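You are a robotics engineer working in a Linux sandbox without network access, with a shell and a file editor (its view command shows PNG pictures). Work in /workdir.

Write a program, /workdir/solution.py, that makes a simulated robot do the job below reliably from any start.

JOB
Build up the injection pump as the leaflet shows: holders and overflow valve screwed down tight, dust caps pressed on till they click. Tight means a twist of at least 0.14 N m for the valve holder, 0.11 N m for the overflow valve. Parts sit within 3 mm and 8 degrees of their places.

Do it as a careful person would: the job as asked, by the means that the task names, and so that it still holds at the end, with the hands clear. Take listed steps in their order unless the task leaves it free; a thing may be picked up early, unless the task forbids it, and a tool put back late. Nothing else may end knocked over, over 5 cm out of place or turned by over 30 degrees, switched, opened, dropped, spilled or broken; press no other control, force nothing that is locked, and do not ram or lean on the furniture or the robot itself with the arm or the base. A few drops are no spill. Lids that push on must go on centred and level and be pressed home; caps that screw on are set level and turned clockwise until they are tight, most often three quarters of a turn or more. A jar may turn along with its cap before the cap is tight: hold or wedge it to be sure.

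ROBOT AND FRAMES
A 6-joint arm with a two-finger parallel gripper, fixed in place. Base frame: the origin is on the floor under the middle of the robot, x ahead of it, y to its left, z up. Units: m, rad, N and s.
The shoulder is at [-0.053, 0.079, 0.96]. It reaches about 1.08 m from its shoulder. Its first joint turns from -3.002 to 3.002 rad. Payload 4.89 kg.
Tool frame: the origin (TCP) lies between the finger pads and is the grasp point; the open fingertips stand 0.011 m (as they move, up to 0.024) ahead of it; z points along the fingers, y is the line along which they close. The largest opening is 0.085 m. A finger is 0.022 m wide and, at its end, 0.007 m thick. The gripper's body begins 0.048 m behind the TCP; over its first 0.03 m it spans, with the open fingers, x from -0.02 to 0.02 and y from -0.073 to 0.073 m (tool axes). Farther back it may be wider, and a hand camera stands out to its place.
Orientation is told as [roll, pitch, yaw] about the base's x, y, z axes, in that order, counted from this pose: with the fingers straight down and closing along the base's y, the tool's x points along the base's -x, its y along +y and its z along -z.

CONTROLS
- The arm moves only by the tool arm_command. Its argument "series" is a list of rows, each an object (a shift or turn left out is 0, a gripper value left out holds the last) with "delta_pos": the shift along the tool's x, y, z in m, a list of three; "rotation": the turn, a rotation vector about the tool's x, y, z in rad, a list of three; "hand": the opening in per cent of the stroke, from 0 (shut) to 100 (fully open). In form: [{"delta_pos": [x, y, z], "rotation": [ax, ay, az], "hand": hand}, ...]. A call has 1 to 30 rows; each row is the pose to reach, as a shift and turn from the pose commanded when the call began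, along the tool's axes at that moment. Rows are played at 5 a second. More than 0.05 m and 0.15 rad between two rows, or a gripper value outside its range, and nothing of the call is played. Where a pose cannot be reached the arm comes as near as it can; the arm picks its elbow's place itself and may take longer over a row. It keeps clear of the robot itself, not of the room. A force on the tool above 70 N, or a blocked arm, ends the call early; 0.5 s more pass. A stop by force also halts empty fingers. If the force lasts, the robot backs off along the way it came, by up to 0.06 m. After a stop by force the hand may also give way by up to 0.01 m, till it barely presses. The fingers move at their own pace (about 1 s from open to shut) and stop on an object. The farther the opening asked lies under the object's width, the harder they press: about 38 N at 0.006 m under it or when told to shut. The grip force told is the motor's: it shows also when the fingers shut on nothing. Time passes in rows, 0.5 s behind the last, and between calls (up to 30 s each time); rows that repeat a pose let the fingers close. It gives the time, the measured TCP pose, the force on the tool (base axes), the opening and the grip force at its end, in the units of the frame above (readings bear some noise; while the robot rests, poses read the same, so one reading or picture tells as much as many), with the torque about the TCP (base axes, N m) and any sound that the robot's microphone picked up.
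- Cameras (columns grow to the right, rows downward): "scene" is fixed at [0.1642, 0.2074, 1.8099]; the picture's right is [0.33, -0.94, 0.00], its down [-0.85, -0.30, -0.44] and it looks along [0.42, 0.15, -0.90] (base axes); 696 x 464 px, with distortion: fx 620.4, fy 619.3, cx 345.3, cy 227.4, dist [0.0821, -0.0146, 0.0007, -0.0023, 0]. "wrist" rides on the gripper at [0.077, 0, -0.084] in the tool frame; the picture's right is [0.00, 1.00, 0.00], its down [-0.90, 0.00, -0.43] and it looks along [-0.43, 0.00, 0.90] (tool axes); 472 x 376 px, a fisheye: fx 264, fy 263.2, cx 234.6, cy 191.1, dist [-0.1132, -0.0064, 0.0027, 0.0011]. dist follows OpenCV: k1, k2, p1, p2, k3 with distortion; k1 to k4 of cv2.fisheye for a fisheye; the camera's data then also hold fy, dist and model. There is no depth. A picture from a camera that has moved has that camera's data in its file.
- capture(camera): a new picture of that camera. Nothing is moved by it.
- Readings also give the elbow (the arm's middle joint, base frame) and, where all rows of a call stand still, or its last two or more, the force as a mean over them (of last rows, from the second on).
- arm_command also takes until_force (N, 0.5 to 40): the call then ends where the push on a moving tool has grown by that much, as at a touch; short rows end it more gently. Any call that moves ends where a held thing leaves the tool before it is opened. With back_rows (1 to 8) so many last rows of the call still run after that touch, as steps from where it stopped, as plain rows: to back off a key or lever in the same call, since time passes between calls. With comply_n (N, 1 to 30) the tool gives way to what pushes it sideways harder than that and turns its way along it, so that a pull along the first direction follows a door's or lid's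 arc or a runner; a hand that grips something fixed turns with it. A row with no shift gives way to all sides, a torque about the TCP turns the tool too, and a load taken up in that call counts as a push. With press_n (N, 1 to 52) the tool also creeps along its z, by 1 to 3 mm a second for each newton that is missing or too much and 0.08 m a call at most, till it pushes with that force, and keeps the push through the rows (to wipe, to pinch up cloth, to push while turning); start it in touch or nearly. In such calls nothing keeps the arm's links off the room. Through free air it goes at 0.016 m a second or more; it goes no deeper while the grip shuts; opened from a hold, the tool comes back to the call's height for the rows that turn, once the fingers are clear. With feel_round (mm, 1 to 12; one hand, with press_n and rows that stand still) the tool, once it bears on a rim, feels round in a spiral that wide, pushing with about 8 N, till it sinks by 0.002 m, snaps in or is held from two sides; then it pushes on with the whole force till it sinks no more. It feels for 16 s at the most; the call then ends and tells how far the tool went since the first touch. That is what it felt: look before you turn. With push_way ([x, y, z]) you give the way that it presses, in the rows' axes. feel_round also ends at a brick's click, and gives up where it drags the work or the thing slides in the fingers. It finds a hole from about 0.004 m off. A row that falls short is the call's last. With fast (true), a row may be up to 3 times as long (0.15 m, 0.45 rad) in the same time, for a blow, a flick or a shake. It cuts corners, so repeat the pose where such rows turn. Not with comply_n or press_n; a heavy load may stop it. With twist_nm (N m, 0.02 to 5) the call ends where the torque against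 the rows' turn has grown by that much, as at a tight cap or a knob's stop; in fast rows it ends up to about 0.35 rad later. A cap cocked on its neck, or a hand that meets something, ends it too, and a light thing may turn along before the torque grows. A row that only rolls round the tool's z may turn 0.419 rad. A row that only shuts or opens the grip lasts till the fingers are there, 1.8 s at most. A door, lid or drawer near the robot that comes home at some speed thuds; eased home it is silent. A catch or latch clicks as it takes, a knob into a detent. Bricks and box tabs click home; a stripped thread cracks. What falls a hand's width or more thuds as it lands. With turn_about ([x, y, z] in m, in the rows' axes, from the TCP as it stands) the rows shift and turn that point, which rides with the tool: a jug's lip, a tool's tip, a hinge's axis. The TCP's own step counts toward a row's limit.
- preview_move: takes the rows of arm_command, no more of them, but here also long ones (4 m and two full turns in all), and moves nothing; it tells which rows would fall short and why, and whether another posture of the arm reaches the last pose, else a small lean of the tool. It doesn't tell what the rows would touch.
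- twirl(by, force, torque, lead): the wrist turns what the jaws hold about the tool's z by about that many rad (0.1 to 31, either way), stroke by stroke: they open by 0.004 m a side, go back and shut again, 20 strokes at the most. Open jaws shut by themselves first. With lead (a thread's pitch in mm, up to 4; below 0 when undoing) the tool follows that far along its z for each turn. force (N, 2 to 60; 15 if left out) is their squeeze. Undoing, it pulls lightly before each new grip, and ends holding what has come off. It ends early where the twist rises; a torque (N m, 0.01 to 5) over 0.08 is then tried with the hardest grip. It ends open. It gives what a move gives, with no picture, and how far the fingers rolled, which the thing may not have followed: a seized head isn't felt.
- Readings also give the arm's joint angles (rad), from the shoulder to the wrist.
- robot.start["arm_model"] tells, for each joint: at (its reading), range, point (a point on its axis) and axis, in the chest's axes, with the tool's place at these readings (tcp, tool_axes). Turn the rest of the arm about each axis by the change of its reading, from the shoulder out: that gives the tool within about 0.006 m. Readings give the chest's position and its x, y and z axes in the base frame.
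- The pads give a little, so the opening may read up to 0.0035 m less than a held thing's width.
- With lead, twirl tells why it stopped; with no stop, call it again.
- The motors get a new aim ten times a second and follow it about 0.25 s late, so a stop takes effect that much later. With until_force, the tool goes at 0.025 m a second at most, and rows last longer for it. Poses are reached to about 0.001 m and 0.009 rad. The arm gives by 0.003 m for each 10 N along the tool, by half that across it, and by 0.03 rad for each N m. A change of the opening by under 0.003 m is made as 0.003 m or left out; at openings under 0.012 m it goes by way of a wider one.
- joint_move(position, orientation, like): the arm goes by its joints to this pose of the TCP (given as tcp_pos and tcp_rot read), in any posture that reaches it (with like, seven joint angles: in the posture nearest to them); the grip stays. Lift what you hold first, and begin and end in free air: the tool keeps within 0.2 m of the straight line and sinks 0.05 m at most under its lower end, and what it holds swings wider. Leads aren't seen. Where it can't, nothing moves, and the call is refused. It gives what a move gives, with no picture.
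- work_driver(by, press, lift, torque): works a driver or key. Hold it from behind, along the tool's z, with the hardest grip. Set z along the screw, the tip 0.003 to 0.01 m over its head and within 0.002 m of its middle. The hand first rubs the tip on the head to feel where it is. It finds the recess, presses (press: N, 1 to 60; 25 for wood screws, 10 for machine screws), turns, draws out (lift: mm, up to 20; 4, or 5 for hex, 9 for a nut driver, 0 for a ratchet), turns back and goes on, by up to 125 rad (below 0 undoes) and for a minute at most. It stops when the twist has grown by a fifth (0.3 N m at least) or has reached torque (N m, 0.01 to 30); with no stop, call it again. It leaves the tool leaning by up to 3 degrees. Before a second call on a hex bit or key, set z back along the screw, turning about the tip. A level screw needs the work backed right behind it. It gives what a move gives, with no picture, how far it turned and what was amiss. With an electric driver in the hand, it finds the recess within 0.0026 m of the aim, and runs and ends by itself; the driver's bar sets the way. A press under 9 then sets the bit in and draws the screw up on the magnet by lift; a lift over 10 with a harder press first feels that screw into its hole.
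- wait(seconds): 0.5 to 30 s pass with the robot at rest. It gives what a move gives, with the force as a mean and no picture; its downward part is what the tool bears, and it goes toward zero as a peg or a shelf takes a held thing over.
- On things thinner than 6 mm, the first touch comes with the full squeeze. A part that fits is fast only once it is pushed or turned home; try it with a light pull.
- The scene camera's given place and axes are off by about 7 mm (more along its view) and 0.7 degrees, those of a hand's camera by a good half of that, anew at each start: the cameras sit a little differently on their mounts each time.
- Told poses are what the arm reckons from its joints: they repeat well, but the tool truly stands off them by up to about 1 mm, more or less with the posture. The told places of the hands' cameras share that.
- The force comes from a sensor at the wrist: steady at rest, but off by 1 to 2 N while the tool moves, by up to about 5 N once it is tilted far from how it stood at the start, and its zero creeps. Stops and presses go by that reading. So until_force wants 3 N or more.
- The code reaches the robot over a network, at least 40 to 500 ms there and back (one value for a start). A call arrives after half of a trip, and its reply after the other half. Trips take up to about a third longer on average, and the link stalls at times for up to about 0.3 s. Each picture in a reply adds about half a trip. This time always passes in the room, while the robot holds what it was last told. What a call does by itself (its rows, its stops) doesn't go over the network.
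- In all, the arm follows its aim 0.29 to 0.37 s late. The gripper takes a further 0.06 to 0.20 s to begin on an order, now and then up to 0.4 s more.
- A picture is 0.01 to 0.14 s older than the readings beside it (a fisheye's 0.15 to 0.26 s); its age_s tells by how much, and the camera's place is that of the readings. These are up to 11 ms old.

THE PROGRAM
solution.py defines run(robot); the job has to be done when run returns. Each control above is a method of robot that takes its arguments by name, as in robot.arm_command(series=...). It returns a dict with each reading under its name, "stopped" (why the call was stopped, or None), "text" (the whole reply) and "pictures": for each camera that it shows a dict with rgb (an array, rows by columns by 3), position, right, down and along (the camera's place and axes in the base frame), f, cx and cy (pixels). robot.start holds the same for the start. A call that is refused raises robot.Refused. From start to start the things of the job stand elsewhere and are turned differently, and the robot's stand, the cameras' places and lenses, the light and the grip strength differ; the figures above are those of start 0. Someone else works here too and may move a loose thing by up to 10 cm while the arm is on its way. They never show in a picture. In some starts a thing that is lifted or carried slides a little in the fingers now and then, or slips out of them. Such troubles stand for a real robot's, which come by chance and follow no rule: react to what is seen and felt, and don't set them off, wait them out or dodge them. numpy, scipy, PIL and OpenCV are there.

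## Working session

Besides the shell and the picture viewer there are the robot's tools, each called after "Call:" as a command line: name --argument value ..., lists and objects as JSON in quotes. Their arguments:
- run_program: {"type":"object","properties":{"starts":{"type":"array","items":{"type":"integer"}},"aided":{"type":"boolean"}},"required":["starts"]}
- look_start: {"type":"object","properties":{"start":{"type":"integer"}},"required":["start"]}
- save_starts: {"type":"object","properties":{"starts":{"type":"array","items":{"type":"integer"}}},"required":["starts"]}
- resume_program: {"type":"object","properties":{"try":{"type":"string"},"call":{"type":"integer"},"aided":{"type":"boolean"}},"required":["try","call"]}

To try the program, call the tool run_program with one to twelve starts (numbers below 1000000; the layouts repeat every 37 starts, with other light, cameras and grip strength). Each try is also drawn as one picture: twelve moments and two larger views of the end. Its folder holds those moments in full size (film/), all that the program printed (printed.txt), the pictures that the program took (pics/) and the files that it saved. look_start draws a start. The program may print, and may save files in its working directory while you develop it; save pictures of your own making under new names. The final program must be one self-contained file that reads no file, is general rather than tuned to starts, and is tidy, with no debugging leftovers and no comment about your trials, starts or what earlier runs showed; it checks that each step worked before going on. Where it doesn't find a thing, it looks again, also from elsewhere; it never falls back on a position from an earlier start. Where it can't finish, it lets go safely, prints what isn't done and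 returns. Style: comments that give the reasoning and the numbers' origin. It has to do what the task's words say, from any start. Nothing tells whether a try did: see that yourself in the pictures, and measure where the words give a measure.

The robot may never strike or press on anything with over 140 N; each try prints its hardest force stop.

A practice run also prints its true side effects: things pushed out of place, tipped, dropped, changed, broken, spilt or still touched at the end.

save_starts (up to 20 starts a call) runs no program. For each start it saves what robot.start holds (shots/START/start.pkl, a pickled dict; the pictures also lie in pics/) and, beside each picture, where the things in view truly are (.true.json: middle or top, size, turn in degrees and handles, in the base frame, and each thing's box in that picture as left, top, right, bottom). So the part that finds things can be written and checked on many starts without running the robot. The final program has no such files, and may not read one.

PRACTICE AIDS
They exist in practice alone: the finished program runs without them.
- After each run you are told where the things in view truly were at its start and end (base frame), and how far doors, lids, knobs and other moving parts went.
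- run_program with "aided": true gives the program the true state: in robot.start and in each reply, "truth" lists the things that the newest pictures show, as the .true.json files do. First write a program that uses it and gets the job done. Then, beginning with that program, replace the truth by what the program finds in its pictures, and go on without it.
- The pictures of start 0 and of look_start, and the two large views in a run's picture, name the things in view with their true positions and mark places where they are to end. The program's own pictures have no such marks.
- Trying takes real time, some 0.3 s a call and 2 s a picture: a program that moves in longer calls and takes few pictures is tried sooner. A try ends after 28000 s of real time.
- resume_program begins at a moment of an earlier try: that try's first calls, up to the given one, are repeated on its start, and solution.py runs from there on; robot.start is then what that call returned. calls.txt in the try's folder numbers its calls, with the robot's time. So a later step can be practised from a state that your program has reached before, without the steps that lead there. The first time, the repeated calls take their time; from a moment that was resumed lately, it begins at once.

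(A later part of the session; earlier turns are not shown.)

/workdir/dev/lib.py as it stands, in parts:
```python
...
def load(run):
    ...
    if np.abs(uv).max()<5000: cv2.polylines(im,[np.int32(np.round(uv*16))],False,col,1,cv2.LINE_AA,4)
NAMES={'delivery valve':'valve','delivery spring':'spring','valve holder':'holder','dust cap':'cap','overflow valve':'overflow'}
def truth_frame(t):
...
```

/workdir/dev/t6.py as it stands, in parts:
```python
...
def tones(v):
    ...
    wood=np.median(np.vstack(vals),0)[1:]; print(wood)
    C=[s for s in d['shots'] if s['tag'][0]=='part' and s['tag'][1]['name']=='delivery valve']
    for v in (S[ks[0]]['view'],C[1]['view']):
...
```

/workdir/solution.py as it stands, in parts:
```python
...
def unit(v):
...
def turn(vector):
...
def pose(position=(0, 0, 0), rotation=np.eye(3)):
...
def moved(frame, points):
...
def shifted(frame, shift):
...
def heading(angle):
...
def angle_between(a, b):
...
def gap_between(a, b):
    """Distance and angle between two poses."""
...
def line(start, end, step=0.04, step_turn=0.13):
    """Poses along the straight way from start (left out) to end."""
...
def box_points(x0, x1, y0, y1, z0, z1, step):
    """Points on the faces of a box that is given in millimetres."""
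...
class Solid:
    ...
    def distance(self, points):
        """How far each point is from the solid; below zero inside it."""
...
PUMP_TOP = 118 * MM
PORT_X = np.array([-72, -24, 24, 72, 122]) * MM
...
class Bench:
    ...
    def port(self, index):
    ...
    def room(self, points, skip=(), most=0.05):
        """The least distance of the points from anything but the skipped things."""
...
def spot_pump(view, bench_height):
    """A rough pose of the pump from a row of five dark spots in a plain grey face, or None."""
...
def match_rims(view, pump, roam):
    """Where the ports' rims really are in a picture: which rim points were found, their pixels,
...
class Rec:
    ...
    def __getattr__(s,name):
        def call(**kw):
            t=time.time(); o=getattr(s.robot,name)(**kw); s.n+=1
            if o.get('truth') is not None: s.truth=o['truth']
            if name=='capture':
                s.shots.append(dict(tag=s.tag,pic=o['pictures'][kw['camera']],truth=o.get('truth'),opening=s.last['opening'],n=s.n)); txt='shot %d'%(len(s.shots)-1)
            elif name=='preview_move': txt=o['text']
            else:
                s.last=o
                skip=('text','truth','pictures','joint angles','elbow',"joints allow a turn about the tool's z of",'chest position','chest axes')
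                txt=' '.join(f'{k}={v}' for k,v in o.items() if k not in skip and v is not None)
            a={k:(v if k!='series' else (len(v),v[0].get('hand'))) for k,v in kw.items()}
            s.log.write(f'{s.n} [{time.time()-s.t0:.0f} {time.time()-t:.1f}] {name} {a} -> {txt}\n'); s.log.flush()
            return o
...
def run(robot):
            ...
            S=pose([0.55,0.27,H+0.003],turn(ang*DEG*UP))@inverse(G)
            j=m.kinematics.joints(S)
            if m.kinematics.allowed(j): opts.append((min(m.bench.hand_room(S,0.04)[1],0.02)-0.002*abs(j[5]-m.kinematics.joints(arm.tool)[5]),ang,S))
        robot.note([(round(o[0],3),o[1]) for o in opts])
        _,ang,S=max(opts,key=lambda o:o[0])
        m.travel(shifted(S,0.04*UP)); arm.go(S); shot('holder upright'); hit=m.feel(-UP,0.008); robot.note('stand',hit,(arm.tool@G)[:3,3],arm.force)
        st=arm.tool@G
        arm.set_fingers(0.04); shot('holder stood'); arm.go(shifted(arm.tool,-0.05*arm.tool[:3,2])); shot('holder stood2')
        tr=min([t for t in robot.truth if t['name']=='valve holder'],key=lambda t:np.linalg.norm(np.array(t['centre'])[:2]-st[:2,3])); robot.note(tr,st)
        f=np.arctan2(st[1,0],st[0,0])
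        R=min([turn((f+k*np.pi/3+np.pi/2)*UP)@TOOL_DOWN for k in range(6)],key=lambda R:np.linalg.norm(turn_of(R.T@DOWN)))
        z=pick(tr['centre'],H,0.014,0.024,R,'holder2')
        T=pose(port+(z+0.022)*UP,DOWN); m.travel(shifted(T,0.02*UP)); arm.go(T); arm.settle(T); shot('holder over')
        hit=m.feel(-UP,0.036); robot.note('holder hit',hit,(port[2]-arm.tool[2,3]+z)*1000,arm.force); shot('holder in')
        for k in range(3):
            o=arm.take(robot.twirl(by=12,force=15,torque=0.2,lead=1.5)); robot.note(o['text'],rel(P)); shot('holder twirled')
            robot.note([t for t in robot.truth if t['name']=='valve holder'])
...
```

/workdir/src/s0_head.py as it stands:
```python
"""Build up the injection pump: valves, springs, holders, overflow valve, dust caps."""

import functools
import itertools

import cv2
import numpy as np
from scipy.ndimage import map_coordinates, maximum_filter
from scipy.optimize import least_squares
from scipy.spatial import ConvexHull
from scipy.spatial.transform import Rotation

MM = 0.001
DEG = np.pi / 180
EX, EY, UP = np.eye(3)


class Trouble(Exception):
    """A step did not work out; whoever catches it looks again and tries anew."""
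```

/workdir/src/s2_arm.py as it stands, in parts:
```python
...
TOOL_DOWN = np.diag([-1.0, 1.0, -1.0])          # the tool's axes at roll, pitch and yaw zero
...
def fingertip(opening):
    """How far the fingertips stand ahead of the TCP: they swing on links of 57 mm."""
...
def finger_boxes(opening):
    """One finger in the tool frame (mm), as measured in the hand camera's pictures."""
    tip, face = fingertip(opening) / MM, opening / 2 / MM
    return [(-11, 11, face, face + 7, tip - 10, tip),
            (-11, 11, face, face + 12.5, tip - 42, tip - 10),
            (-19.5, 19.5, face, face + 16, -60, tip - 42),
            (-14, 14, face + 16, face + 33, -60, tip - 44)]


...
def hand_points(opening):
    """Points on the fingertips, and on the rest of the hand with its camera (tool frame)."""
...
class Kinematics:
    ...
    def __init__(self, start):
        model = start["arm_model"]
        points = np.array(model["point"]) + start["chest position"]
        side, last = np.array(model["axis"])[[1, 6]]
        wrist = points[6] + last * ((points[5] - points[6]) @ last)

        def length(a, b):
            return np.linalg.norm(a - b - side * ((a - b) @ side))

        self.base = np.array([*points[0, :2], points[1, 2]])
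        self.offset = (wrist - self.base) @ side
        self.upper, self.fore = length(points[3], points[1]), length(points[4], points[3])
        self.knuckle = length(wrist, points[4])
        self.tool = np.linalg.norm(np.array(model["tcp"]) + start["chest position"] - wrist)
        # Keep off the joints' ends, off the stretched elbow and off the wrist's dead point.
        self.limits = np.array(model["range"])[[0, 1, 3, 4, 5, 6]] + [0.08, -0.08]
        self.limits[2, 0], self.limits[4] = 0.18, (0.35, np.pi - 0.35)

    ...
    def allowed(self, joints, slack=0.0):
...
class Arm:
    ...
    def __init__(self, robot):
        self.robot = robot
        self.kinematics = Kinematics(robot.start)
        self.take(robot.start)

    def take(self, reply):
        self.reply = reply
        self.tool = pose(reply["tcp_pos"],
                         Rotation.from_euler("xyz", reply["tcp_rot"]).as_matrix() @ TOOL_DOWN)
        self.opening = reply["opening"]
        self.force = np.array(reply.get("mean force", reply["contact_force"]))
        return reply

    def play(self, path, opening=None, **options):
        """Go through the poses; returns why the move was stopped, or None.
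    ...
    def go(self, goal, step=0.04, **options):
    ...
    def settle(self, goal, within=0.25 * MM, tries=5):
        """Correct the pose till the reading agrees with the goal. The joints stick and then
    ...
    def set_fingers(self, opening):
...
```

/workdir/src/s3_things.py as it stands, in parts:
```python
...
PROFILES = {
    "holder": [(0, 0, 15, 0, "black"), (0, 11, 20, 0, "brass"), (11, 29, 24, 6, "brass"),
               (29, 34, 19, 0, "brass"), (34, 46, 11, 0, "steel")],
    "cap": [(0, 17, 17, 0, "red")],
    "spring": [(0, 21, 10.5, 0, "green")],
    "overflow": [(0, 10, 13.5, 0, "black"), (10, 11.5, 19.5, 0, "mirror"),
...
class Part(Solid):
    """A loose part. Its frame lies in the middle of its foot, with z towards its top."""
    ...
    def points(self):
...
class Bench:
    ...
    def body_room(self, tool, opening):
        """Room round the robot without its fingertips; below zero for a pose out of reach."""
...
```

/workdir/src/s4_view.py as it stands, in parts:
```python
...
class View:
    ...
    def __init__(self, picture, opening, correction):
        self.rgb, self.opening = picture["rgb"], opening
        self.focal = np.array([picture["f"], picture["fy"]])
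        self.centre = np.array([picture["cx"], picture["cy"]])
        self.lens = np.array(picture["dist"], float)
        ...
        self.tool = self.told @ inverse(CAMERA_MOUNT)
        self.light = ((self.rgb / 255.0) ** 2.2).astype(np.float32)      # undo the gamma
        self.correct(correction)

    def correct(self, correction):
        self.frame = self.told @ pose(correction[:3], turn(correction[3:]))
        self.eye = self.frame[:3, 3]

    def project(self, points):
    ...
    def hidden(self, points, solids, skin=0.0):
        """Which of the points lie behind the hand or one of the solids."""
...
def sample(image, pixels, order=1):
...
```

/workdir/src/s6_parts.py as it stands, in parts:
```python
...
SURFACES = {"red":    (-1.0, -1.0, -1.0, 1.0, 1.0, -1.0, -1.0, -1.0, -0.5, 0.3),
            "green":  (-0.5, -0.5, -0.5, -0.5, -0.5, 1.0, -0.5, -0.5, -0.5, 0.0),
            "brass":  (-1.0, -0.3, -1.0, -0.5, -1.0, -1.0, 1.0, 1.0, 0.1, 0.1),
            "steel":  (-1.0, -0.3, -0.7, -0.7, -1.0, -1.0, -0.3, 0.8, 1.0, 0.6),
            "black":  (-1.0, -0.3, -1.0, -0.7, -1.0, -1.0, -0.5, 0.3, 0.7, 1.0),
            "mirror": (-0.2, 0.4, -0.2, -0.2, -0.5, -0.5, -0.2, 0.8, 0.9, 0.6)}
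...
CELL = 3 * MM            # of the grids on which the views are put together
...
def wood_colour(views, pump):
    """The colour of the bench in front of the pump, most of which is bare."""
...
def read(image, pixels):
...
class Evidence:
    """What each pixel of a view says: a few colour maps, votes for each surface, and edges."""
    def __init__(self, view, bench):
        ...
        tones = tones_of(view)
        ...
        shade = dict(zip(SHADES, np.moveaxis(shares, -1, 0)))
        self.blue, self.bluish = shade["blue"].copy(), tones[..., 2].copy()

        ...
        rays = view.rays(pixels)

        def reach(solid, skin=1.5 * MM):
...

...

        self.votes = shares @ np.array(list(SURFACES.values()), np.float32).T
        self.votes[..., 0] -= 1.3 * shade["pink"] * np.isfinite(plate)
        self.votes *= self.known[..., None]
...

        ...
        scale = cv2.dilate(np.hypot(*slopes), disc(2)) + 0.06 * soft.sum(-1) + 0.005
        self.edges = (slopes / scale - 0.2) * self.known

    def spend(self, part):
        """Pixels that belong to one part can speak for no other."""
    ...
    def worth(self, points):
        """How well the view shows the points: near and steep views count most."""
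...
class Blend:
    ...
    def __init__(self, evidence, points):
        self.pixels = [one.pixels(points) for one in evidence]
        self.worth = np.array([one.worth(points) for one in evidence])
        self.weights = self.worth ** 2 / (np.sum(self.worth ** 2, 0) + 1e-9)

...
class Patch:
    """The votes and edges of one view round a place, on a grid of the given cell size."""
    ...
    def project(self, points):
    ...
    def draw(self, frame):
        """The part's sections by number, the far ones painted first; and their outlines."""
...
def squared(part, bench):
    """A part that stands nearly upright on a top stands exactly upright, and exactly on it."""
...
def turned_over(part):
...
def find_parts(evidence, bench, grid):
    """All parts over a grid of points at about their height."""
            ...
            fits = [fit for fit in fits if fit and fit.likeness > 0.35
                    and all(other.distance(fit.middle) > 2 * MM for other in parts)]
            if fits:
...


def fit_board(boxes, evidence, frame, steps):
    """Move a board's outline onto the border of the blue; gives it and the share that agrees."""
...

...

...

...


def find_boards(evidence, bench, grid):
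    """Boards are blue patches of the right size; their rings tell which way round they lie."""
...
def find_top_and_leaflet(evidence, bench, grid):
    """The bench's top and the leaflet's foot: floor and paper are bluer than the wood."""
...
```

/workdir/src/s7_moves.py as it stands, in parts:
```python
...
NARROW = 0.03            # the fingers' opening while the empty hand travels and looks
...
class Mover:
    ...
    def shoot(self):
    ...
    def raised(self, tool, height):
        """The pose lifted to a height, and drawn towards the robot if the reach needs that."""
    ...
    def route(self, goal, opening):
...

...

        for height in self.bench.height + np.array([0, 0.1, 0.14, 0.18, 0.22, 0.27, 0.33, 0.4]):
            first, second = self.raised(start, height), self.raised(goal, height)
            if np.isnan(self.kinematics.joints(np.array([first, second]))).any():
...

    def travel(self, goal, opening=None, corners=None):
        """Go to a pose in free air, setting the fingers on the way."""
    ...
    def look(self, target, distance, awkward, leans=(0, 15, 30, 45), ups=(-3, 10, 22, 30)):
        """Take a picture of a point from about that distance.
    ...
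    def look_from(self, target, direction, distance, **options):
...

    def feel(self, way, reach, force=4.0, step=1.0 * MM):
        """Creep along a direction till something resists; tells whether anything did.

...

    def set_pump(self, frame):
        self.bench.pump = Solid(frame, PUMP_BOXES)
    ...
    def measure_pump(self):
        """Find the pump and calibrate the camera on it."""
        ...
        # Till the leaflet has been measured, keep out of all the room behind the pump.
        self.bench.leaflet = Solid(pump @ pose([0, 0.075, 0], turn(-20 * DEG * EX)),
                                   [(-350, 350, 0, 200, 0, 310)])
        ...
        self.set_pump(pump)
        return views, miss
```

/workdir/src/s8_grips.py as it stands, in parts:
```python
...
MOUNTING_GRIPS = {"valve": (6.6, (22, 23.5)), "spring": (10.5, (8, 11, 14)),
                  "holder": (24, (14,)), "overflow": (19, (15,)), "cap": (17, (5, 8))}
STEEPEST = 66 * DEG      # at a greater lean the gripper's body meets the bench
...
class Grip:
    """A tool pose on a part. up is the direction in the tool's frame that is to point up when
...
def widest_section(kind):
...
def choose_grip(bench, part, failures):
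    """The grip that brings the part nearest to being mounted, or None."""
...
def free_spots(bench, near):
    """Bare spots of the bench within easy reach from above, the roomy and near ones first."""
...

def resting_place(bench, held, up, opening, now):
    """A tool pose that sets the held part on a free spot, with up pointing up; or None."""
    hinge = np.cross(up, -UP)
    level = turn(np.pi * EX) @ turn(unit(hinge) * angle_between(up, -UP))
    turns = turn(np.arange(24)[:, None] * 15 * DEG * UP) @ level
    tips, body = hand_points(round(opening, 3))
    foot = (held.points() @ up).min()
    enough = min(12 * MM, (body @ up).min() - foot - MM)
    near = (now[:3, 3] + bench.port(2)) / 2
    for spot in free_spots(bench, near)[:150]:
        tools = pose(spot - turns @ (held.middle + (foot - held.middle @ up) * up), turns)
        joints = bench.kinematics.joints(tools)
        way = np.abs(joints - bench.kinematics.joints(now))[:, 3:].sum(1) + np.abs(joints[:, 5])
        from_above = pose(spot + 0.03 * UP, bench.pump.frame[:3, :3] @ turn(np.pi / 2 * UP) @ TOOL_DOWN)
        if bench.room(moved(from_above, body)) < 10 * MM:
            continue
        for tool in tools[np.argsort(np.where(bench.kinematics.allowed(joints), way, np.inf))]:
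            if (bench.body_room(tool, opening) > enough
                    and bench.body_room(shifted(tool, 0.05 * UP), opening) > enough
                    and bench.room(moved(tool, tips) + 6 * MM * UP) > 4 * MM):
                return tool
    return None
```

```bash
cd /workdir && python3 - <<'E'
def sub(f,a,b):
    s=open(f).read(); assert s.count(a)==1,(f,a,s.count(a)); open(f,'w').write(s.replace(a,b))
f='src/s8_grips.py'
s=open(f).read()
i=s.index('def resting_place')
s=s[:i]+'''def resting_place(bench, held, up, opening, now):
    """A tool pose that sets the held part on a free spot, with up pointing up; or None."""
    level = turn(np.pi * EX) @ turn(unit(np.cross(up, -UP)) * angle_between(up, -UP))
    turns = turn(np.arange(24)[:, None] * 15 * DEG * UP) @ level
    tips, body = hand_points(round(opening, 3))
    foot = (held.points() @ up).min()
    enough = min(12 * MM, (body @ up).min() - foot - MM)
    for spot in free_spots(bench, (now[:3, 3] + bench.port(2)) / 2)[:150]:
        if bench.room(moved(pose(spot + 0.03 * UP, bench.pump.frame[:3, :3] @ TOOL_DOWN), body)) < 0.01:
            continue                                 # no room to take it from above
        tools = pose(spot - turns @ (held.middle + (foot - held.middle @ up) * up), turns)
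        joints = bench.kinematics.joints(tools)
        costs = np.abs(joints - bench.kinematics.joints(now))[:, 3:].sum(1) + abs(joints[:, 5])
        # A lying part can best be stood up when its top points at the robot.
        costs -= 8 * turns @ held.axis @ unit((bench.kinematics.base - spot) * [1, 1, 0])
        good = bench.kinematics.allowed(joints)
        for tool in tools[good][np.argsort(costs[good])][:8]:
            if (bench.body_room(tool, opening) > enough
                    and bench.body_room(shifted(tool, 0.05 * UP), opening) > enough
                    and bench.room(moved(tool, tips) + 8 * MM * UP) > 4 * MM):
                return tool
    return None
'''
open(f,'w').write(s)

f='src/s7_moves.py'
sub(f,'''        for height in self.bench.height + np.array([0, 0.1, 0.14, 0.18, 0.22, 0.27, 0.33, 0.4]):
''','''        # Even the lowest way clears a part that someone has put where none is expected.
        for height in self.bench.height + np.array([0.11, 0.14, 0.18, 0.22, 0.27, 0.33, 0.4]):
''')
s=open(f).read()
i=s.index('    def feel(self'); j=s.index('    def set_pump')
s=s[:i]+'''    def creep(self, goal, slowly=8 * MM, force=4.0):
        """Go straight to a pose, or till something resists; tells whether anything did.

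        A stop takes 0.3 s and the arm gives 0.3 mm a newton. So at 5 mm a second, on the last
        stretch, the push grows by only some 5 N more; at 15 mm a second by 15 N.
        """
        way = goal[:3, 3] - self.arm.tool[:3, 3]
        path = [self.arm.tool]
        if np.linalg.norm(way) > slowly + MM:
            path += list(line(path[0], shifted(goal, -slowly * unit(way)), 3 * MM))
        return bool(self.arm.play([*path[1:], *line(path[-1], goal, MM)], until_force=force))

    def rise(self, by):
        self.arm.go(self.raised(self.arm.tool, self.arm.tool[2, 3] + by), 0.02)

    def find_pump(self):
        """Look round from high above the bench till the pump shows, then go closer."""
        base, here = self.kinematics.base, self.arm.tool[:3, 3]
        bearing = np.arctan2(*(here - base)[1::-1])
        sides = sorted(np.arange(-1.5, 1.6, 0.5), key=lambda side: abs(side - bearing / 2))
        for radius, side in itertools.product((0.68, 0.54, 0.76), sides):
            # The hand leans outwards, so that its fingers hide nothing within the arm's reach.
            axes = turn(side * UP) @ turn(-12 * DEG * EY) @ TOOL_DOWN
            self.travel(pose(base + radius * heading(side) + 0.17 * UP, axes), NARROW)
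            pump = spot_pump(self.shoot(), self.bench.height)
            if pump is None:
                continue
            # A second picture from closer by must show the same row.
            middle = moved(pump, [0.025, 0, PUMP_TOP])
            axes = turn(np.arctan2(*(middle - base)[1::-1]) * UP) @ TOOL_DOWN
            self.travel(self.raised(pose(middle + 0.04 * axes[:, 0], axes), middle[2] + 0.17))
            view = self.shoot()
            pump = spot_pump(view, pump[2, 3])
            if pump is None or np.linalg.norm(moved(pump, [0.025, 0, PUMP_TOP]) - middle) > 0.04:
                continue
            # The small port marks the drive end.
            other_way = pump @ pose([PORT_X[0] + PORT_X[-1], 0, 0], turn(np.pi * UP))
            scores = [match_rims(view, frame, 4)[3] for frame in (pump, other_way)]
            if max(scores) > 0.5:
                return (pump, other_way)[int(np.argmax(scores))], view
        raise Trouble("the pump was not found")

'''+s[j:]
s=s.replace("pose([0, 0.075, 0], turn(-20 * DEG * EX))","pose([0, 0.06, 0], turn(-24 * DEG * EX))")
s=s.replace("        return views, miss\n","        return views\n")
open(f,'w').write(s)

f='src/s2_arm.py'
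sub(f,'''        self.take(robot.start)
''','''        self.clicks = 0
        self.take(robot.start)
''')
sub(f,'''        self.reply = reply
''','''        self.clicks += any(sound in str(reply.get("heard")) for sound in ("snap", "click"))
''')
sub(f,'''        self.force = np.array(reply.get("mean force", reply["contact_force"]))
''','')

f='src/s4_view.py'
sub(f,'''        self.light = ((self.rgb / 255.0) ** 2.2).astype(np.float32)      # undo the gamma
        self.correct(correction)
''','''        self.correct(correction)

    @property
    def light(self):
        return np.float32(np.linspace(0, 1, 256) ** 2.2)[self.rgb]       # undo the gamma
''')

f='src/s6_parts.py'
sub(f,'self.blue, self.bluish = shade["blue"].copy(), tones[..., 2].copy()','self.blue, self.bluish = np.float16(shade["blue"]), np.float16(tones[..., 2])')
sub(f,'''        self.votes = shares @ np.array(list(SURFACES.values()), np.float32).T
''','''        self.votes = np.float16(shares @ np.array(list(SURFACES.values())).T)
''')
sub(f,'self.edges = (slopes / scale - 0.2) * self.known','self.edges = np.float16((slopes / scale - 0.2) * self.known)')
sub(f,'''        self.worth = np.array([one.worth(points) for one in evidence])
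''','''        self.worth = np.array([np.float32(one.worth(points)) for one in evidence])
''')
sub(f,'''and all(other.distance(fit.middle) > 2 * MM for other in parts)]''','''and all(other.distance(fit.middle) > 2 * MM for other in parts + bench.parts)]''')
sub(f,'''def fit_board(''','''def has_moved(part, evidence):
    """Whether a view that shows the part's place fails to show the part there."""
    patch = Patch(evidence, part.kind, part.middle, part.length / 2 + 18 * MM, 0.5 * MM)
    known = patch.known[patch.draw(part.frame)[0] > 0]
    ticks = np.arange(-8, 8.1, 0.5) * MM
    shifts = np.stack(np.meshgrid(ticks, ticks, 0), -1).reshape(-1, 3)
    scores = patch.scores(part, shifts) / max(known.sum(), 1)
    here = scores[np.linalg.norm(shifts, axis=1) < 2.2 * MM].max()
    LOG('has_moved', part.kind, 'known %.2f here %.2f max %.2f' % (known.mean(), here, scores.max()), shifts[scores.argmax()] * 1000)
    return known.mean() > 0.4 and here < max(0.2, 0.9 * scores.max())


def hollowness(cap, views):
    """How much darker than the cap's brightest side the middle of its top end is, as a
    logarithm; None if no view faces that end."""
    end = moved(cap.frame, cap.length * UP)
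    spots = end + 3 * MM * heading(np.arange(12) * np.pi / 6) @ cap.frame[:3, :3].T
    facing = [view for view in views if unit(view.eye - end) @ cap.axis > 0.55
              and not view.hidden(spots, []).any()]
    if not facing:
        return None
    view = max(facing, key=lambda view: unit(view.eye - end) @ cap.axis)
    red = np.log(view.light[..., 0] + 0.004)
    whole = moved(cap.frame, box_points(-5.5, 5.5, -5.5, 5.5, 1, 16, 1.5))
    return (np.percentile(sample(red, view.project(whole)), 90)
            - np.median(sample(red, view.project(spots))))


def fit_board(''')
E
cat > src/s9_job.py <<'E'
# ---------------------------------------------------------------------------------------------
# The job.
# ---------------------------------------------------------------------------------------------

# The leaflet's steps in their order, as (part, port).
STEPS = [*itertools.product(("valve", "spring", "holder"), range(4)), ("overflow", 4),
         *itertools.product(["cap"], range(4))]
NAMES = {"valve": "delivery valve", "spring": "spring", "holder": "valve holder",
         "overflow": "overflow valve", "cap": "dust cap"}
# The height of a part's foot over the pump's top, found by touch: set in, and home.
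SEATS = {"valve": (-20, -20), "spring": (-4, -4), "holder": (-2, -11), "overflow": (-2, -10),
         "cap": (23.6, 22.4)}
BENEATH = {"spring": "valve", "holder": "spring", "cap": "holder"}
TORQUES = {"holder": 0.22, "overflow": 0.18}     # over half as much again as the job asks for
# Where the bench is looked at, in the pump's frame; a search also takes in its back.
STATIONS = [(-0.42, 0), (-0.42, -0.15), (-0.25, -0.02), (-0.22, -0.16), (-0.07, -0.12),
            (0.08, -0.12), (0.24, -0.16), (0.27, -0.02), (0.44, -0.16), (0.46, 0)]
BACK_STATIONS = [(0.46, 0.16), (0.26, 0.12), (0.08, 0.07), (-0.08, 0.07), (-0.26, 0.12),
                 (-0.44, 0.16)]
CLOSE, FAR = 0.145, 0.29                         # camera distances for one part and for many


def top_height(kind, home=True):
    """How high over the pump's top the part ends; zero for no part."""
    return (SEATS[kind][home] + PROFILES[kind][-1][1]) * MM if kind else 0.0


class Finder(Mover):
    """Keeps track of the loose parts."""

    def __init__(self, robot):
        super().__init__(robot)
        self.mounted = {}
        self.surveys = 0

    def loose_parts(self):
        return [part for part in self.bench.parts if part not in self.mounted.values()]

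    def grid(self, middle, length, width):
        ticks = np.meshgrid(np.arange(-length, length, CELL), np.arange(-width, width, CELL), 0)
        return (np.stack(ticks, -1)[:, :, 0] @ self.bench.pump.frame[:3, :3].T
                + [*middle[:2], self.bench.height])

    def survey(self, views=()):
        """Look over the whole bench; each further time from other places."""
        bench, pump, views = self.bench, self.bench.pump.frame, list(views)
        first, aside = not self.surveys, heading(np.array(2.4 * self.surveys))
        self.surveys += 1
        for station in STATIONS if first else STATIONS + BACK_STATIONS:
            place = moved(pump, [*station, 0] + 0.03 * aside * (not first))
            direction = pump[:3, :3] @ unit([0, -0.2, 1] + 0.25 * aside * (not first))
            with contextlib.suppress(Trouble):
                views.append(self.look_from(place, direction, FAR, ups=(0, 10, 20)))
        grid = self.grid(pump[:3, 3], 0.72, 0.36)
        if bench.top is None:
            bench.wood = wood_colour(views, bench.pump)
        evidence = [Evidence(view, bench) for view in views]
        bench.boards = max(find_boards(evidence, bench, grid), bench.boards, key=len)
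        if bench.top is None:
            bench.top, bench.leaflet = find_top_and_leaflet(evidence, bench, grid)
        del evidence
        self.refresh(views, grid)

    def refresh(self, views, grid):
        """Replace what is known of the parts over the grid by what the views show there."""
        bench = self.bench
        evidence = [Evidence(view, bench) for view in views]
        inside = [part for part in self.loose_parts()
                  if np.linalg.norm(grid[..., :2] - part.middle[:2], axis=-1).min() < CELL]
        unseen = [part for part in inside
                  if all(np.mean(one.worth(part.points()) > 0.08) < 0.8 for one in evidence)]
        bench.parts = [part for part in bench.parts if part not in inside]
        for one, part in itertools.product(evidence, bench.parts):
            one.spend(part)
        found = find_parts(evidence, bench, grid + 14 * MM * UP)
        bench.parts += found + [part for part in unseen
                                if all(new.distance(part.middle) > 5 * MM for new in found)]

    def look_twice(self, place, distance):
        """Two pictures, from above and from 35 degrees aside: between them they give heights."""
        first = self.look_from(place, UP, distance)

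        def awkward(back):
            apart = angle_between(back, first.eye - place)
            return (((angle_between(back, UP) - 35 * DEG) / (10 * DEG)) ** 2
                    + (np.maximum(28 * DEG - apart, 0) / (5 * DEG)) ** 2)

        return [first, self.look(place, distance, awkward)]

    def look_round(self, place):
        """Look for parts as far round a place as one may have been moved or have rolled."""
        place = np.array([*place[:2], self.bench.height])
        # The pump would hide a place beside or under it, so look a little before it.
        while self.bench.pump.distance(place) < 0.02:
            place -= 0.01 * self.bench.pump.frame[:3, 1]
        self.refresh(self.look_twice(place, FAR), self.grid(place, 0.15, 0.15))

    def inspect(self, part):
        """Measure a part in close-ups, and its neighbours with it."""
        views = self.look_twice(part.middle, CLOSE)
        self.refresh(views, self.grid(part.middle, 0.05, 0.05))
        found = min((other for other in self.loose_parts() if other.kind == part.kind),
                    key=lambda other: np.linalg.norm(other.middle - part.middle), default=None)
        if found is None or np.linalg.norm(found.middle - part.middle) > 0.025:
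            self.look_round(part.middle)
            raise Trouble(f"a {NAMES[part.kind]} is no longer where it was")
        if found.kind == "cap" and self.is_open_at_top(found, views):
            self.bench.parts.remove(found)
            found = turned_over(found)
            self.bench.parts.append(found)
        return found

    def is_open_at_top(self, cap, views):
        """The open end of a cap is dark inside."""
        ends = [cap, turned_over(cap)]
        for end in ends:
            if hollowness(end, views) is None and abs(end.axis[2]) < 0.5:
                with contextlib.suppress(Trouble):
                    views.append(self.look_from(cap.middle, unit(end.axis + 0.8 * UP), CLOSE))
        top, foot = (hollowness(end, views) for end in ends)
        LOG('hollow', top, foot, cap.axis)
        # A closed end that faces up is the brightest side; one that faces sideways is in shade.
        limit = 2.0 - 1.3 * abs(cap.axis[2])
        return (limit if top is None else top) > (limit if foot is None else foot)


class Fitter(Finder):
    """Handles the parts."""

    def __init__(self, robot):
        super().__init__(robot)
        self.grip = None
        self.failures = []               # tool poses at which taking a part went wrong
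        self.dropped_at = None

    def choose(self, kind):
        """The handiest loose part of a kind; upright and near ones first, stubborn ones last."""
        def effort(part):
            tries = sum(np.linalg.norm(tool[:3, 3] - part.middle) < 0.035 for tool in self.failures)
            return (0.7 * tries + (part.axis[2] < 0.999)
                    + np.linalg.norm(part.middle - self.arm.tool[:3, 3]))

        parts = [part for part in self.loose_parts() if part.kind == kind]
        if not parts:
            if self.surveys > 5:
                raise GiveUp(f"no {NAMES[kind]} is to be found")
            self.survey()
            raise Trouble(f"the bench had to be searched for a {NAMES[kind]}")
        return min(parts, key=effort)

    def fetch(self, kind):
        """Take a part; tells whether it is now held ready for mounting, or was only set out."""
        part = self.inspect(self.choose(kind))
        grip = choose_grip(self.bench, part, self.failures)
        if grip is None:
            self.failures.append(pose(part.middle))
            others = [other for other in self.loose_parts()
                      if other is not part and other.distance(part.points()).min() < 0.025]
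            if others:
                neighbour = self.inspect(others[len(self.failures) % len(others)])
                grip = choose_grip(self.bench, neighbour, self.failures)
        if grip is None:
            raise Trouble(f"there is no room to take a {NAMES[kind]}")
        LOG('grip', grip.part.kind, grip.cost, grip.up, grip.tool[:3, 2], grip.width, grip.opening, grip.way_out)
        self.failures.append(grip.tool)
        self.travel(shifted(grip.tool, 0.05 * grip.way_out), grip.opening)
        if has_moved(grip.part, Evidence(self.shoot(), self.bench)):
            raise Trouble(f"the {NAMES[grip.part.kind]} has moved")
        self.take(grip)
        self.failures.pop()
        if grip.up is None and grip.part.kind == kind:
            return True
        self.put_down()
        return False

    def take(self, grip):
        """From above the part: close in, grip and lift."""
        if self.creep(grip.tool, force=5.0):
            if gap_between(self.arm.tool, grip.tool)[0] > 2.5 * MM:
                self.arm.go(shifted(self.arm.tool, 0.04 * grip.way_out))
                raise Trouble("the fingers met something on their way to a part")
        # The pads centre the part between them; along them it stays where it is.
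        short = (grip.tool[:3, 3] - self.arm.tool[:3, 3]) @ self.arm.tool[:3, :3] * [1, 0, 1]
        self.arm.set_fingers(self.narrowest(grip) - 6 * MM)
        self.grip = grip
        if not self.holding() or self.arm.opening > grip.width + 4.5 * MM:
            self.arm.set_fingers(grip.opening)
            self.arm.go(shifted(self.arm.tool, 0.04 * grip.way_out))
            raise Trouble(f"the fingers did not close on the {NAMES[grip.part.kind]}")
        self.load = Part(grip.part.kind, shifted(grip.held.frame, short))
        self.bench.parts = [part for part in self.bench.parts if part is not grip.part]
        self.arm.go(shifted(self.arm.tool, 0.05 * grip.way_out), 0.02)
        self.check_load()

    @staticmethod
    def narrowest(grip):
        """A hexagon that is taken by its corners may roll onto its flats."""
        width, sides = widest_section(grip.part.kind)[2:]
        return width if sides and grip.width < width / 0.86 else grip.width

    def holding(self):
        """Empty fingers would have closed to the 6 mm less that they were told."""
        return self.arm.opening > self.narrowest(self.grip) - 4 * MM

    def check_load(self):
        INHAND(self)
        if not self.holding():
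            raise Trouble(f"the {NAMES[self.load.kind]} slipped out of the fingers")

    def let_go(self):
        self.arm.set_fingers(self.arm.opening + 10 * MM)
        part, self.load = Part(self.load.kind, self.arm.tool @ self.load.frame), None
        return part

    def put_down(self):
        """Set the carried part on a free spot of the bench."""
        up = -UP if self.grip.up is None else self.grip.up
        tool = resting_place(self.bench, self.load, up, self.arm.opening + 10 * MM, self.arm.tool)
        if tool is None:
            raise GiveUp("there is no free spot on the bench")
        self.travel(shifted(tool, 0.04 * UP))
        self.check_load()
        self.creep(shifted(tool, -4 * MM * UP), slowly=12 * MM)
        LOG('put down at', (self.arm.tool[2, 3] - tool[2, 3]) * 1000)
        self.check_load()
        if self.arm.tool[2, 3] > tool[2, 3] + 9 * MM:
            # Keep off that spot; the next close look will tell what is really there.
            self.bench.parts.append(Part("cap", pose(moved(tool, self.load.middle) - 0.02 * UP)))
            raise Trouble("something is in the way where a part was to be put down")
        self.bench.parts.append(squared(self.let_go(), self.bench))
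        self.rise(0.05)

    def over_port(self, index, height, point):
        """The upright tool pose that has a point of the tool's frame so high over a port.

        The fingers close across the row of ports, where there is most room for them.
        """
        turns = self.bench.pump.frame[:3, :3] @ turn([0 * UP, np.pi * UP]) @ TOOL_DOWN
        tools = pose(self.bench.port(index) + height * UP - turns @ point, turns)
        # Of the two ways round, take the one that leaves the wrist nearer to its middle.
        return tools[np.argmin(np.abs(np.nan_to_num(self.kinematics.joints(tools)[:, 5], nan=9)))]

    def insert(self, index):
        """Lower the carried part into or onto a port till it rests on its seat."""
        kind, foot = self.load.kind, self.load.frame[:3, 3]
        seat, rim = SEATS[kind][0] * MM, top_height(BENEATH.get(kind))
        self.travel(self.over_port(index, rim + 0.025, foot))
        self.check_load()
        # If it lands on a rim, try beside it: most along the pads, where it may have shifted.
        for aside in ((0, 0), (1.2, 0), (-1.2, 0), (0, 1), (0, -1), (2.5, 0), (-2.5, 0)):
            point = foot + np.array([*aside, 0]) * MM
            above = self.over_port(index, rim + 5 * MM, point)
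            if self.arm.tool[2, 3] < above[2, 3]:
                self.arm.go(pose([*self.arm.tool[:2, 3], above[2, 3]], above[:3, :3]))
            elif self.creep(above, slowly=3 * MM):
                break
            self.arm.settle(above)
            self.creep(self.over_port(index, seat - 1.5 * MM, point), slowly=0.05)
            height = moved(self.arm.tool, foot)[2] - self.bench.port(index)[2]
            LOG('insert', kind, index, aside, 'short of seat %.1f' % ((height - seat) * 1000))
            self.check_load()
            if height < seat + (1.5 if kind in TORQUES else 4) * MM:
                return
        raise Trouble(f"the {NAMES[kind]} did not go in")

    def feel_top(self, kind, index):
        """Touch what stands in a port with the shut fingers; gives its height over the pump."""
        tip, rim = fingertip(0) * UP, top_height(BENEATH.get(kind))
        above = self.over_port(index, rim + PROFILES[kind][-1][1] * MM + 5 * MM, tip)
        if self.arm.tool[2, 3] < above[2, 3]:
            self.rise(above[2, 3] - self.arm.tool[2, 3])
        self.travel(above)
        self.arm.set_fingers(0)
        # Go slowly from just above where the part is hoped to be.
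        for low in (top_height(kind) - 3 * MM, -2 * MM):
            if self.creep(self.over_port(index, low, tip), slowly=8 * MM):
                break
        height = moved(self.arm.tool, tip)[2] - self.bench.port(index)[2]
        LOG('top', kind, index, '%.1f want %.1f' % (height * 1000, top_height(kind) * 1000))
        return height

    def twirl(self, by, torque):
        # Both threads advance about 2 mm a turn.
        reply = self.arm.take(self.robot.twirl(by=by, force=15, torque=torque, lead=2 * np.sign(by)))
        return reply["stopped"]

    def straddle(self, kind, index):
        """Bring the open fingers down round the hexagon of a part that stands in its port."""
        opening = widest_section(kind)[2] / 0.866 + 8 * MM
        tip = fingertip(opening) * UP
        self.travel(self.over_port(index, top_height(kind, home=False) + 8 * MM, tip), opening)
        if self.creep(self.over_port(index, 12 * MM, tip), slowly=0):
            raise Trouble(f"the fingers do not get round the {NAMES[kind]}")

    def tighten(self, kind, index):
        """Screw the part down; tells whether the wrist felt the torque."""
        if self.load is None:
            self.rise(0.03)
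            self.straddle(kind, index)
        self.load = None
        stopped = self.twirl(28, TORQUES[kind])
        LOG('twirl', stopped)
        return "torque asked for" in str(stopped)

    def press_cap(self):
        """With the shut fingers on the cap, press ever harder till it clicks."""
        clicks = self.arm.clicks
        for force in (12, 22, 32, 42, 52):
            self.arm.play([self.arm.tool] * 8, press_n=force)
            LOG('press', force, self.arm.clicks - clicks)
            if self.arm.clicks > clicks:
                break

    def take_out(self, kind, index, top):
        """Take a part that sits wrongly in a port back to the bench."""
        self.rise(0.02)
        if kind in TORQUES:
            self.straddle(kind, index)
            self.twirl(-20, 2 * TORQUES[kind])
            self.arm.set_fingers(0.04)
            top = self.feel_top(kind, index)
            self.rise(0.02)
        width, heights = MOUNTING_GRIPS[kind]
        foot = top - PROFILES[kind][-1][1] * MM
        tool = self.over_port(index, max(foot + heights[0] * MM, 2 * MM), fingertip(width * MM) * UP)
        part = Part(kind, pose(self.bench.port(index) + foot * UP))
        grip = Grip(part, tool, width * MM, (width + 14) * MM, None)
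        self.travel(pose([*tool[:2, 3], self.arm.tool[2, 3]], tool[:3, :3]), grip.opening)
        self.take(grip)
        self.put_down()

    def back_off(self):
        """After a trouble: note a loss, and get the hand clear."""
        if self.load is not None and not self.holding():
            self.load, self.dropped_at = None, self.arm.tool[:3, 3]
        with contextlib.suppress(Trouble):
            if self.arm.tool[2, 3] < self.bench.height + PUMP_TOP + 0.09:
                self.rise(0.05)

    def mount(self, kind, index):
        """Do one step of the leaflet. What comes next is told by the height felt at the port."""
        empty, set_in, home = top_height(BENEATH.get(kind)), top_height(kind, False), top_height(kind)
        top, fast, clicks = empty, set_in == home, self.arm.clicks
        for _ in range(30):
            try:
                if self.load is not None:
                    self.put_down()
                if self.dropped_at is not None:
                    place, self.dropped_at = self.dropped_at, None
                    self.look_round(place)
                if top == empty:
                    if not self.fetch(kind):
                        continue
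                    top, clicks = None, self.arm.clicks
                    self.insert(index)
                    if kind in TORQUES:
                        fast = self.tighten(kind, index)
                    else:
                        self.let_go()
                felt = self.feel_top(kind, index)
                if abs(felt - home) < 1.8 * MM and (fast or kind == "cap" and self.arm.clicks > clicks):
                    self.mounted[kind, index] = Part(kind, pose(self.bench.port(index)
                                                                + SEATS[kind][1] * MM * UP))
                    self.bench.parts.append(self.mounted[kind, index])
                    self.rise(0.03)
                    return
                if felt < empty + 2 * MM:
                    top = empty
                    self.rise(0.03)
                elif kind == "cap" and felt < set_in + 2 * MM:
                    self.press_cap()
                    fast = True
                elif kind in TORQUES and felt < set_in + 2 * MM and not fast:
                    fast = self.tighten(kind, index)
                else:
                    fast = set_in == home
                    self.take_out(kind, index, felt)
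            except Trouble as trouble:
                print(f"{NAMES[kind]} {index + 1}: {trouble}")
                LOG('TROUBLE', trouble)
                self.back_off()
        raise GiveUp(f"too many attempts went wrong with a {NAMES[kind]}")

    def get_ready(self):
        for _ in range(3):
            try:
                return self.survey(self.measure_pump())
            except Trouble as trouble:
                print(trouble)
                self.back_off()
        raise GiveUp("the pump could not be measured")

    def retire(self):
        """Put down what is still in the hand, and end high over the bench."""
        with contextlib.suppress(Trouble, GiveUp):
            if self.load is not None:
                self.put_down()
        with contextlib.suppress(Trouble):
            self.travel(self.raised(self.arm.tool, self.bench.height + 0.3), NARROW)


def run(robot):
    fitter = Fitter(robot)
    try:
        fitter.get_ready()
        for kind, index in STEPS:
            fitter.mount(kind, index)
    except GiveUp as reason:
        print(f"Stopping: {reason}.")
    fitter.retire()
    left = [f"{NAMES[kind]} {index + 1}" for kind, index in STEPS if (kind, index) not in fitter.mounted]
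    print(f"Not done: {', '.join(left)}." if left else "The pump is built up.")
E
python3 - <<'E'
f='/workdir/src/s0_head.py'
s=open(f).read()
s=s.replace('import functools','import contextlib\nimport functools')
s+='''

class GiveUp(Exception):
    """The job cannot be finished."""
'''
open(f,'w').write(s)
E
cat > dev/rec2.py <<'E'
# development only: logs every call
import pickle, time, traceback, os, resource
np.set_printoptions(precision=4,suppress=True,linewidth=200)
TN={'delivery valve':'valve','delivery spring':'spring','valve holder':'holder','dust cap':'cap','overflow valve':'overflow'}
class Rec:
    def __init__(s,robot):
        s.robot=robot; s.start=robot.start; s.Refused=robot.Refused; s.truth=robot.start.get('truth'); s.log=open('log.txt','w'); s.n=0; s.last=robot.start; s.t0=time.time(); s.f=open('shots.stream','wb')
    def __getattr__(s,name):
        def call(**kw):
            t=time.time(); o=getattr(s.robot,name)(**kw); s.n+=1
            if name=='capture':
                s.truth=o.get('truth'); p=o['pictures'][kw['camera']]
                pickle.dump(dict(n=s.n,pic={k:v for k,v in p.items() if k!='rgb'},truth=o.get('truth'),opening=s.last['opening']),s.f); s.f.flush(); txt=''
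            else:
                s.last=o
                skip=('text','truth','pictures','joint angles','elbow',"joints allow a turn about the tool's z of",'chest position','chest axes','torque','mean force')
                txt=' '.join(f'{k}={v}' for k,v in o.items() if k not in skip and v is not None and not k.startswith('stopped in')).replace('the force on the tool changed by as much as was asked; the commanded pose now lies on the row\'s line, as far along as the tool got','FORCE')
            a={k:(v if k!='series' else (len(v),v[0].get('hand') and round(v[0]['hand']*.85,1))) for k,v in kw.items()}
            s.log.write(f'{s.n} [{time.time()-s.t0:.0f}] {name} {list(a.values())} -> {txt}\n'); s.log.flush()
            return o
        return call
REC=FIT=None
def LOG(*a):
    if REC: REC.log.write('# '+' '.join(str(x) for x in a)+'\n'); REC.log.flush()
def nearest_truth(part):
    T=[t for t in REC.truth or [] if TN.get(t['name'])==part.kind]
    return min(T,key=lambda t:np.linalg.norm(t['centre']-part.middle),default=None)
def INHAND(f):
    if REC.truth is None: return
    f.shoot(); p=Part(f.load.kind,f.arm.tool@f.load.frame); t=nearest_truth(p)
    if t: LOG('inhand',p.kind,'err',((t['centre']-p.middle)@f.arm.tool[:3,:3]*1000).round(1),'tilt',t['tilt'],'exp %.0f'%(angle_between(p.axis,UP)/DEG),'open',f.arm.opening)
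def state(tag):
    b=FIT.bench
    pickle.dump(dict(state=tag,n=REC.n,corr=FIT.correction,pump=b.pump.frame,boards=[(B.frame,B.boxes/MM) for B in b.boards],top=b.top and b.top.boxes/MM,leaflet=b.leaflet.frame,parts=[(p.kind,p.frame) for p in b.parts],wood=b.wood,mounted=list(FIT.mounted)),REC.f); REC.f.flush()
def wrap(cls,name,after):
    old=getattr(cls,name)
    def new(self,*a,**k):
        r=old(self,*a,**k); after(self,r,*a); return r
    setattr(cls,name,new)
def _insp(self,r,*a):
    t=nearest_truth(r)
    LOG('inspected',r.kind,r.middle,'tilt %.0f'%(angle_between(r.axis,UP)/DEG),*(('err',((r.middle-t['centre'])*1000).round(1),'true tilt',t['tilt']) if t else ()))
wrap(Finder,'inspect',_insp)
wrap(Finder,'refresh',lambda s,r,*a:(state('refresh'),LOG('loose',''.join(sorted(p.kind[0] for p in s.loose_parts())))))
wrap(Fitter,'mount',lambda s,r,*a:LOG('MOUNTED',*a,'clock',REC.last['clock']))
_init=Fitter.__init__
def _new(self,robot):
    global FIT; _init(self,robot); FIT=self
Fitter.__init__=_new
_run=run
def run(robot):
    global REC
    REC=Rec(robot); pickle.dump(dict(start={k:v for k,v in robot.start.items() if k!='pictures'}),REC.f)
    try: _run(REC)
    except Exception: traceback.print_exc(); LOG(traceback.format_exc())
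    print('real %.0f cpu %.0f rss %.0f'%(time.time()-REC.t0,time.process_time(),resource.getrusage(resource.RUSAGE_SELF).ru_maxrss/1024))
E
python3 build.py dev/rec2.py && python3 -c "import solution" && python3 -m pyflakes solution.py 2>&1 | head; cat runs/008_start0/calls.txt | head -8; free -m
```

```text
python3.13: No module named pyflakes
1 3.3 s arm_command
2 3.6 s capture
3 6.4 s arm_command
4 6.7 s capture
5 10.3 s arm_command
6 10.5 s capture
7 13.0 s arm_command
8 13.3 s capture
               total        used        free      shared  buff/cache   available
Mem:            3984         393        3454          13         359        3591
Swap:              0           0           0
```

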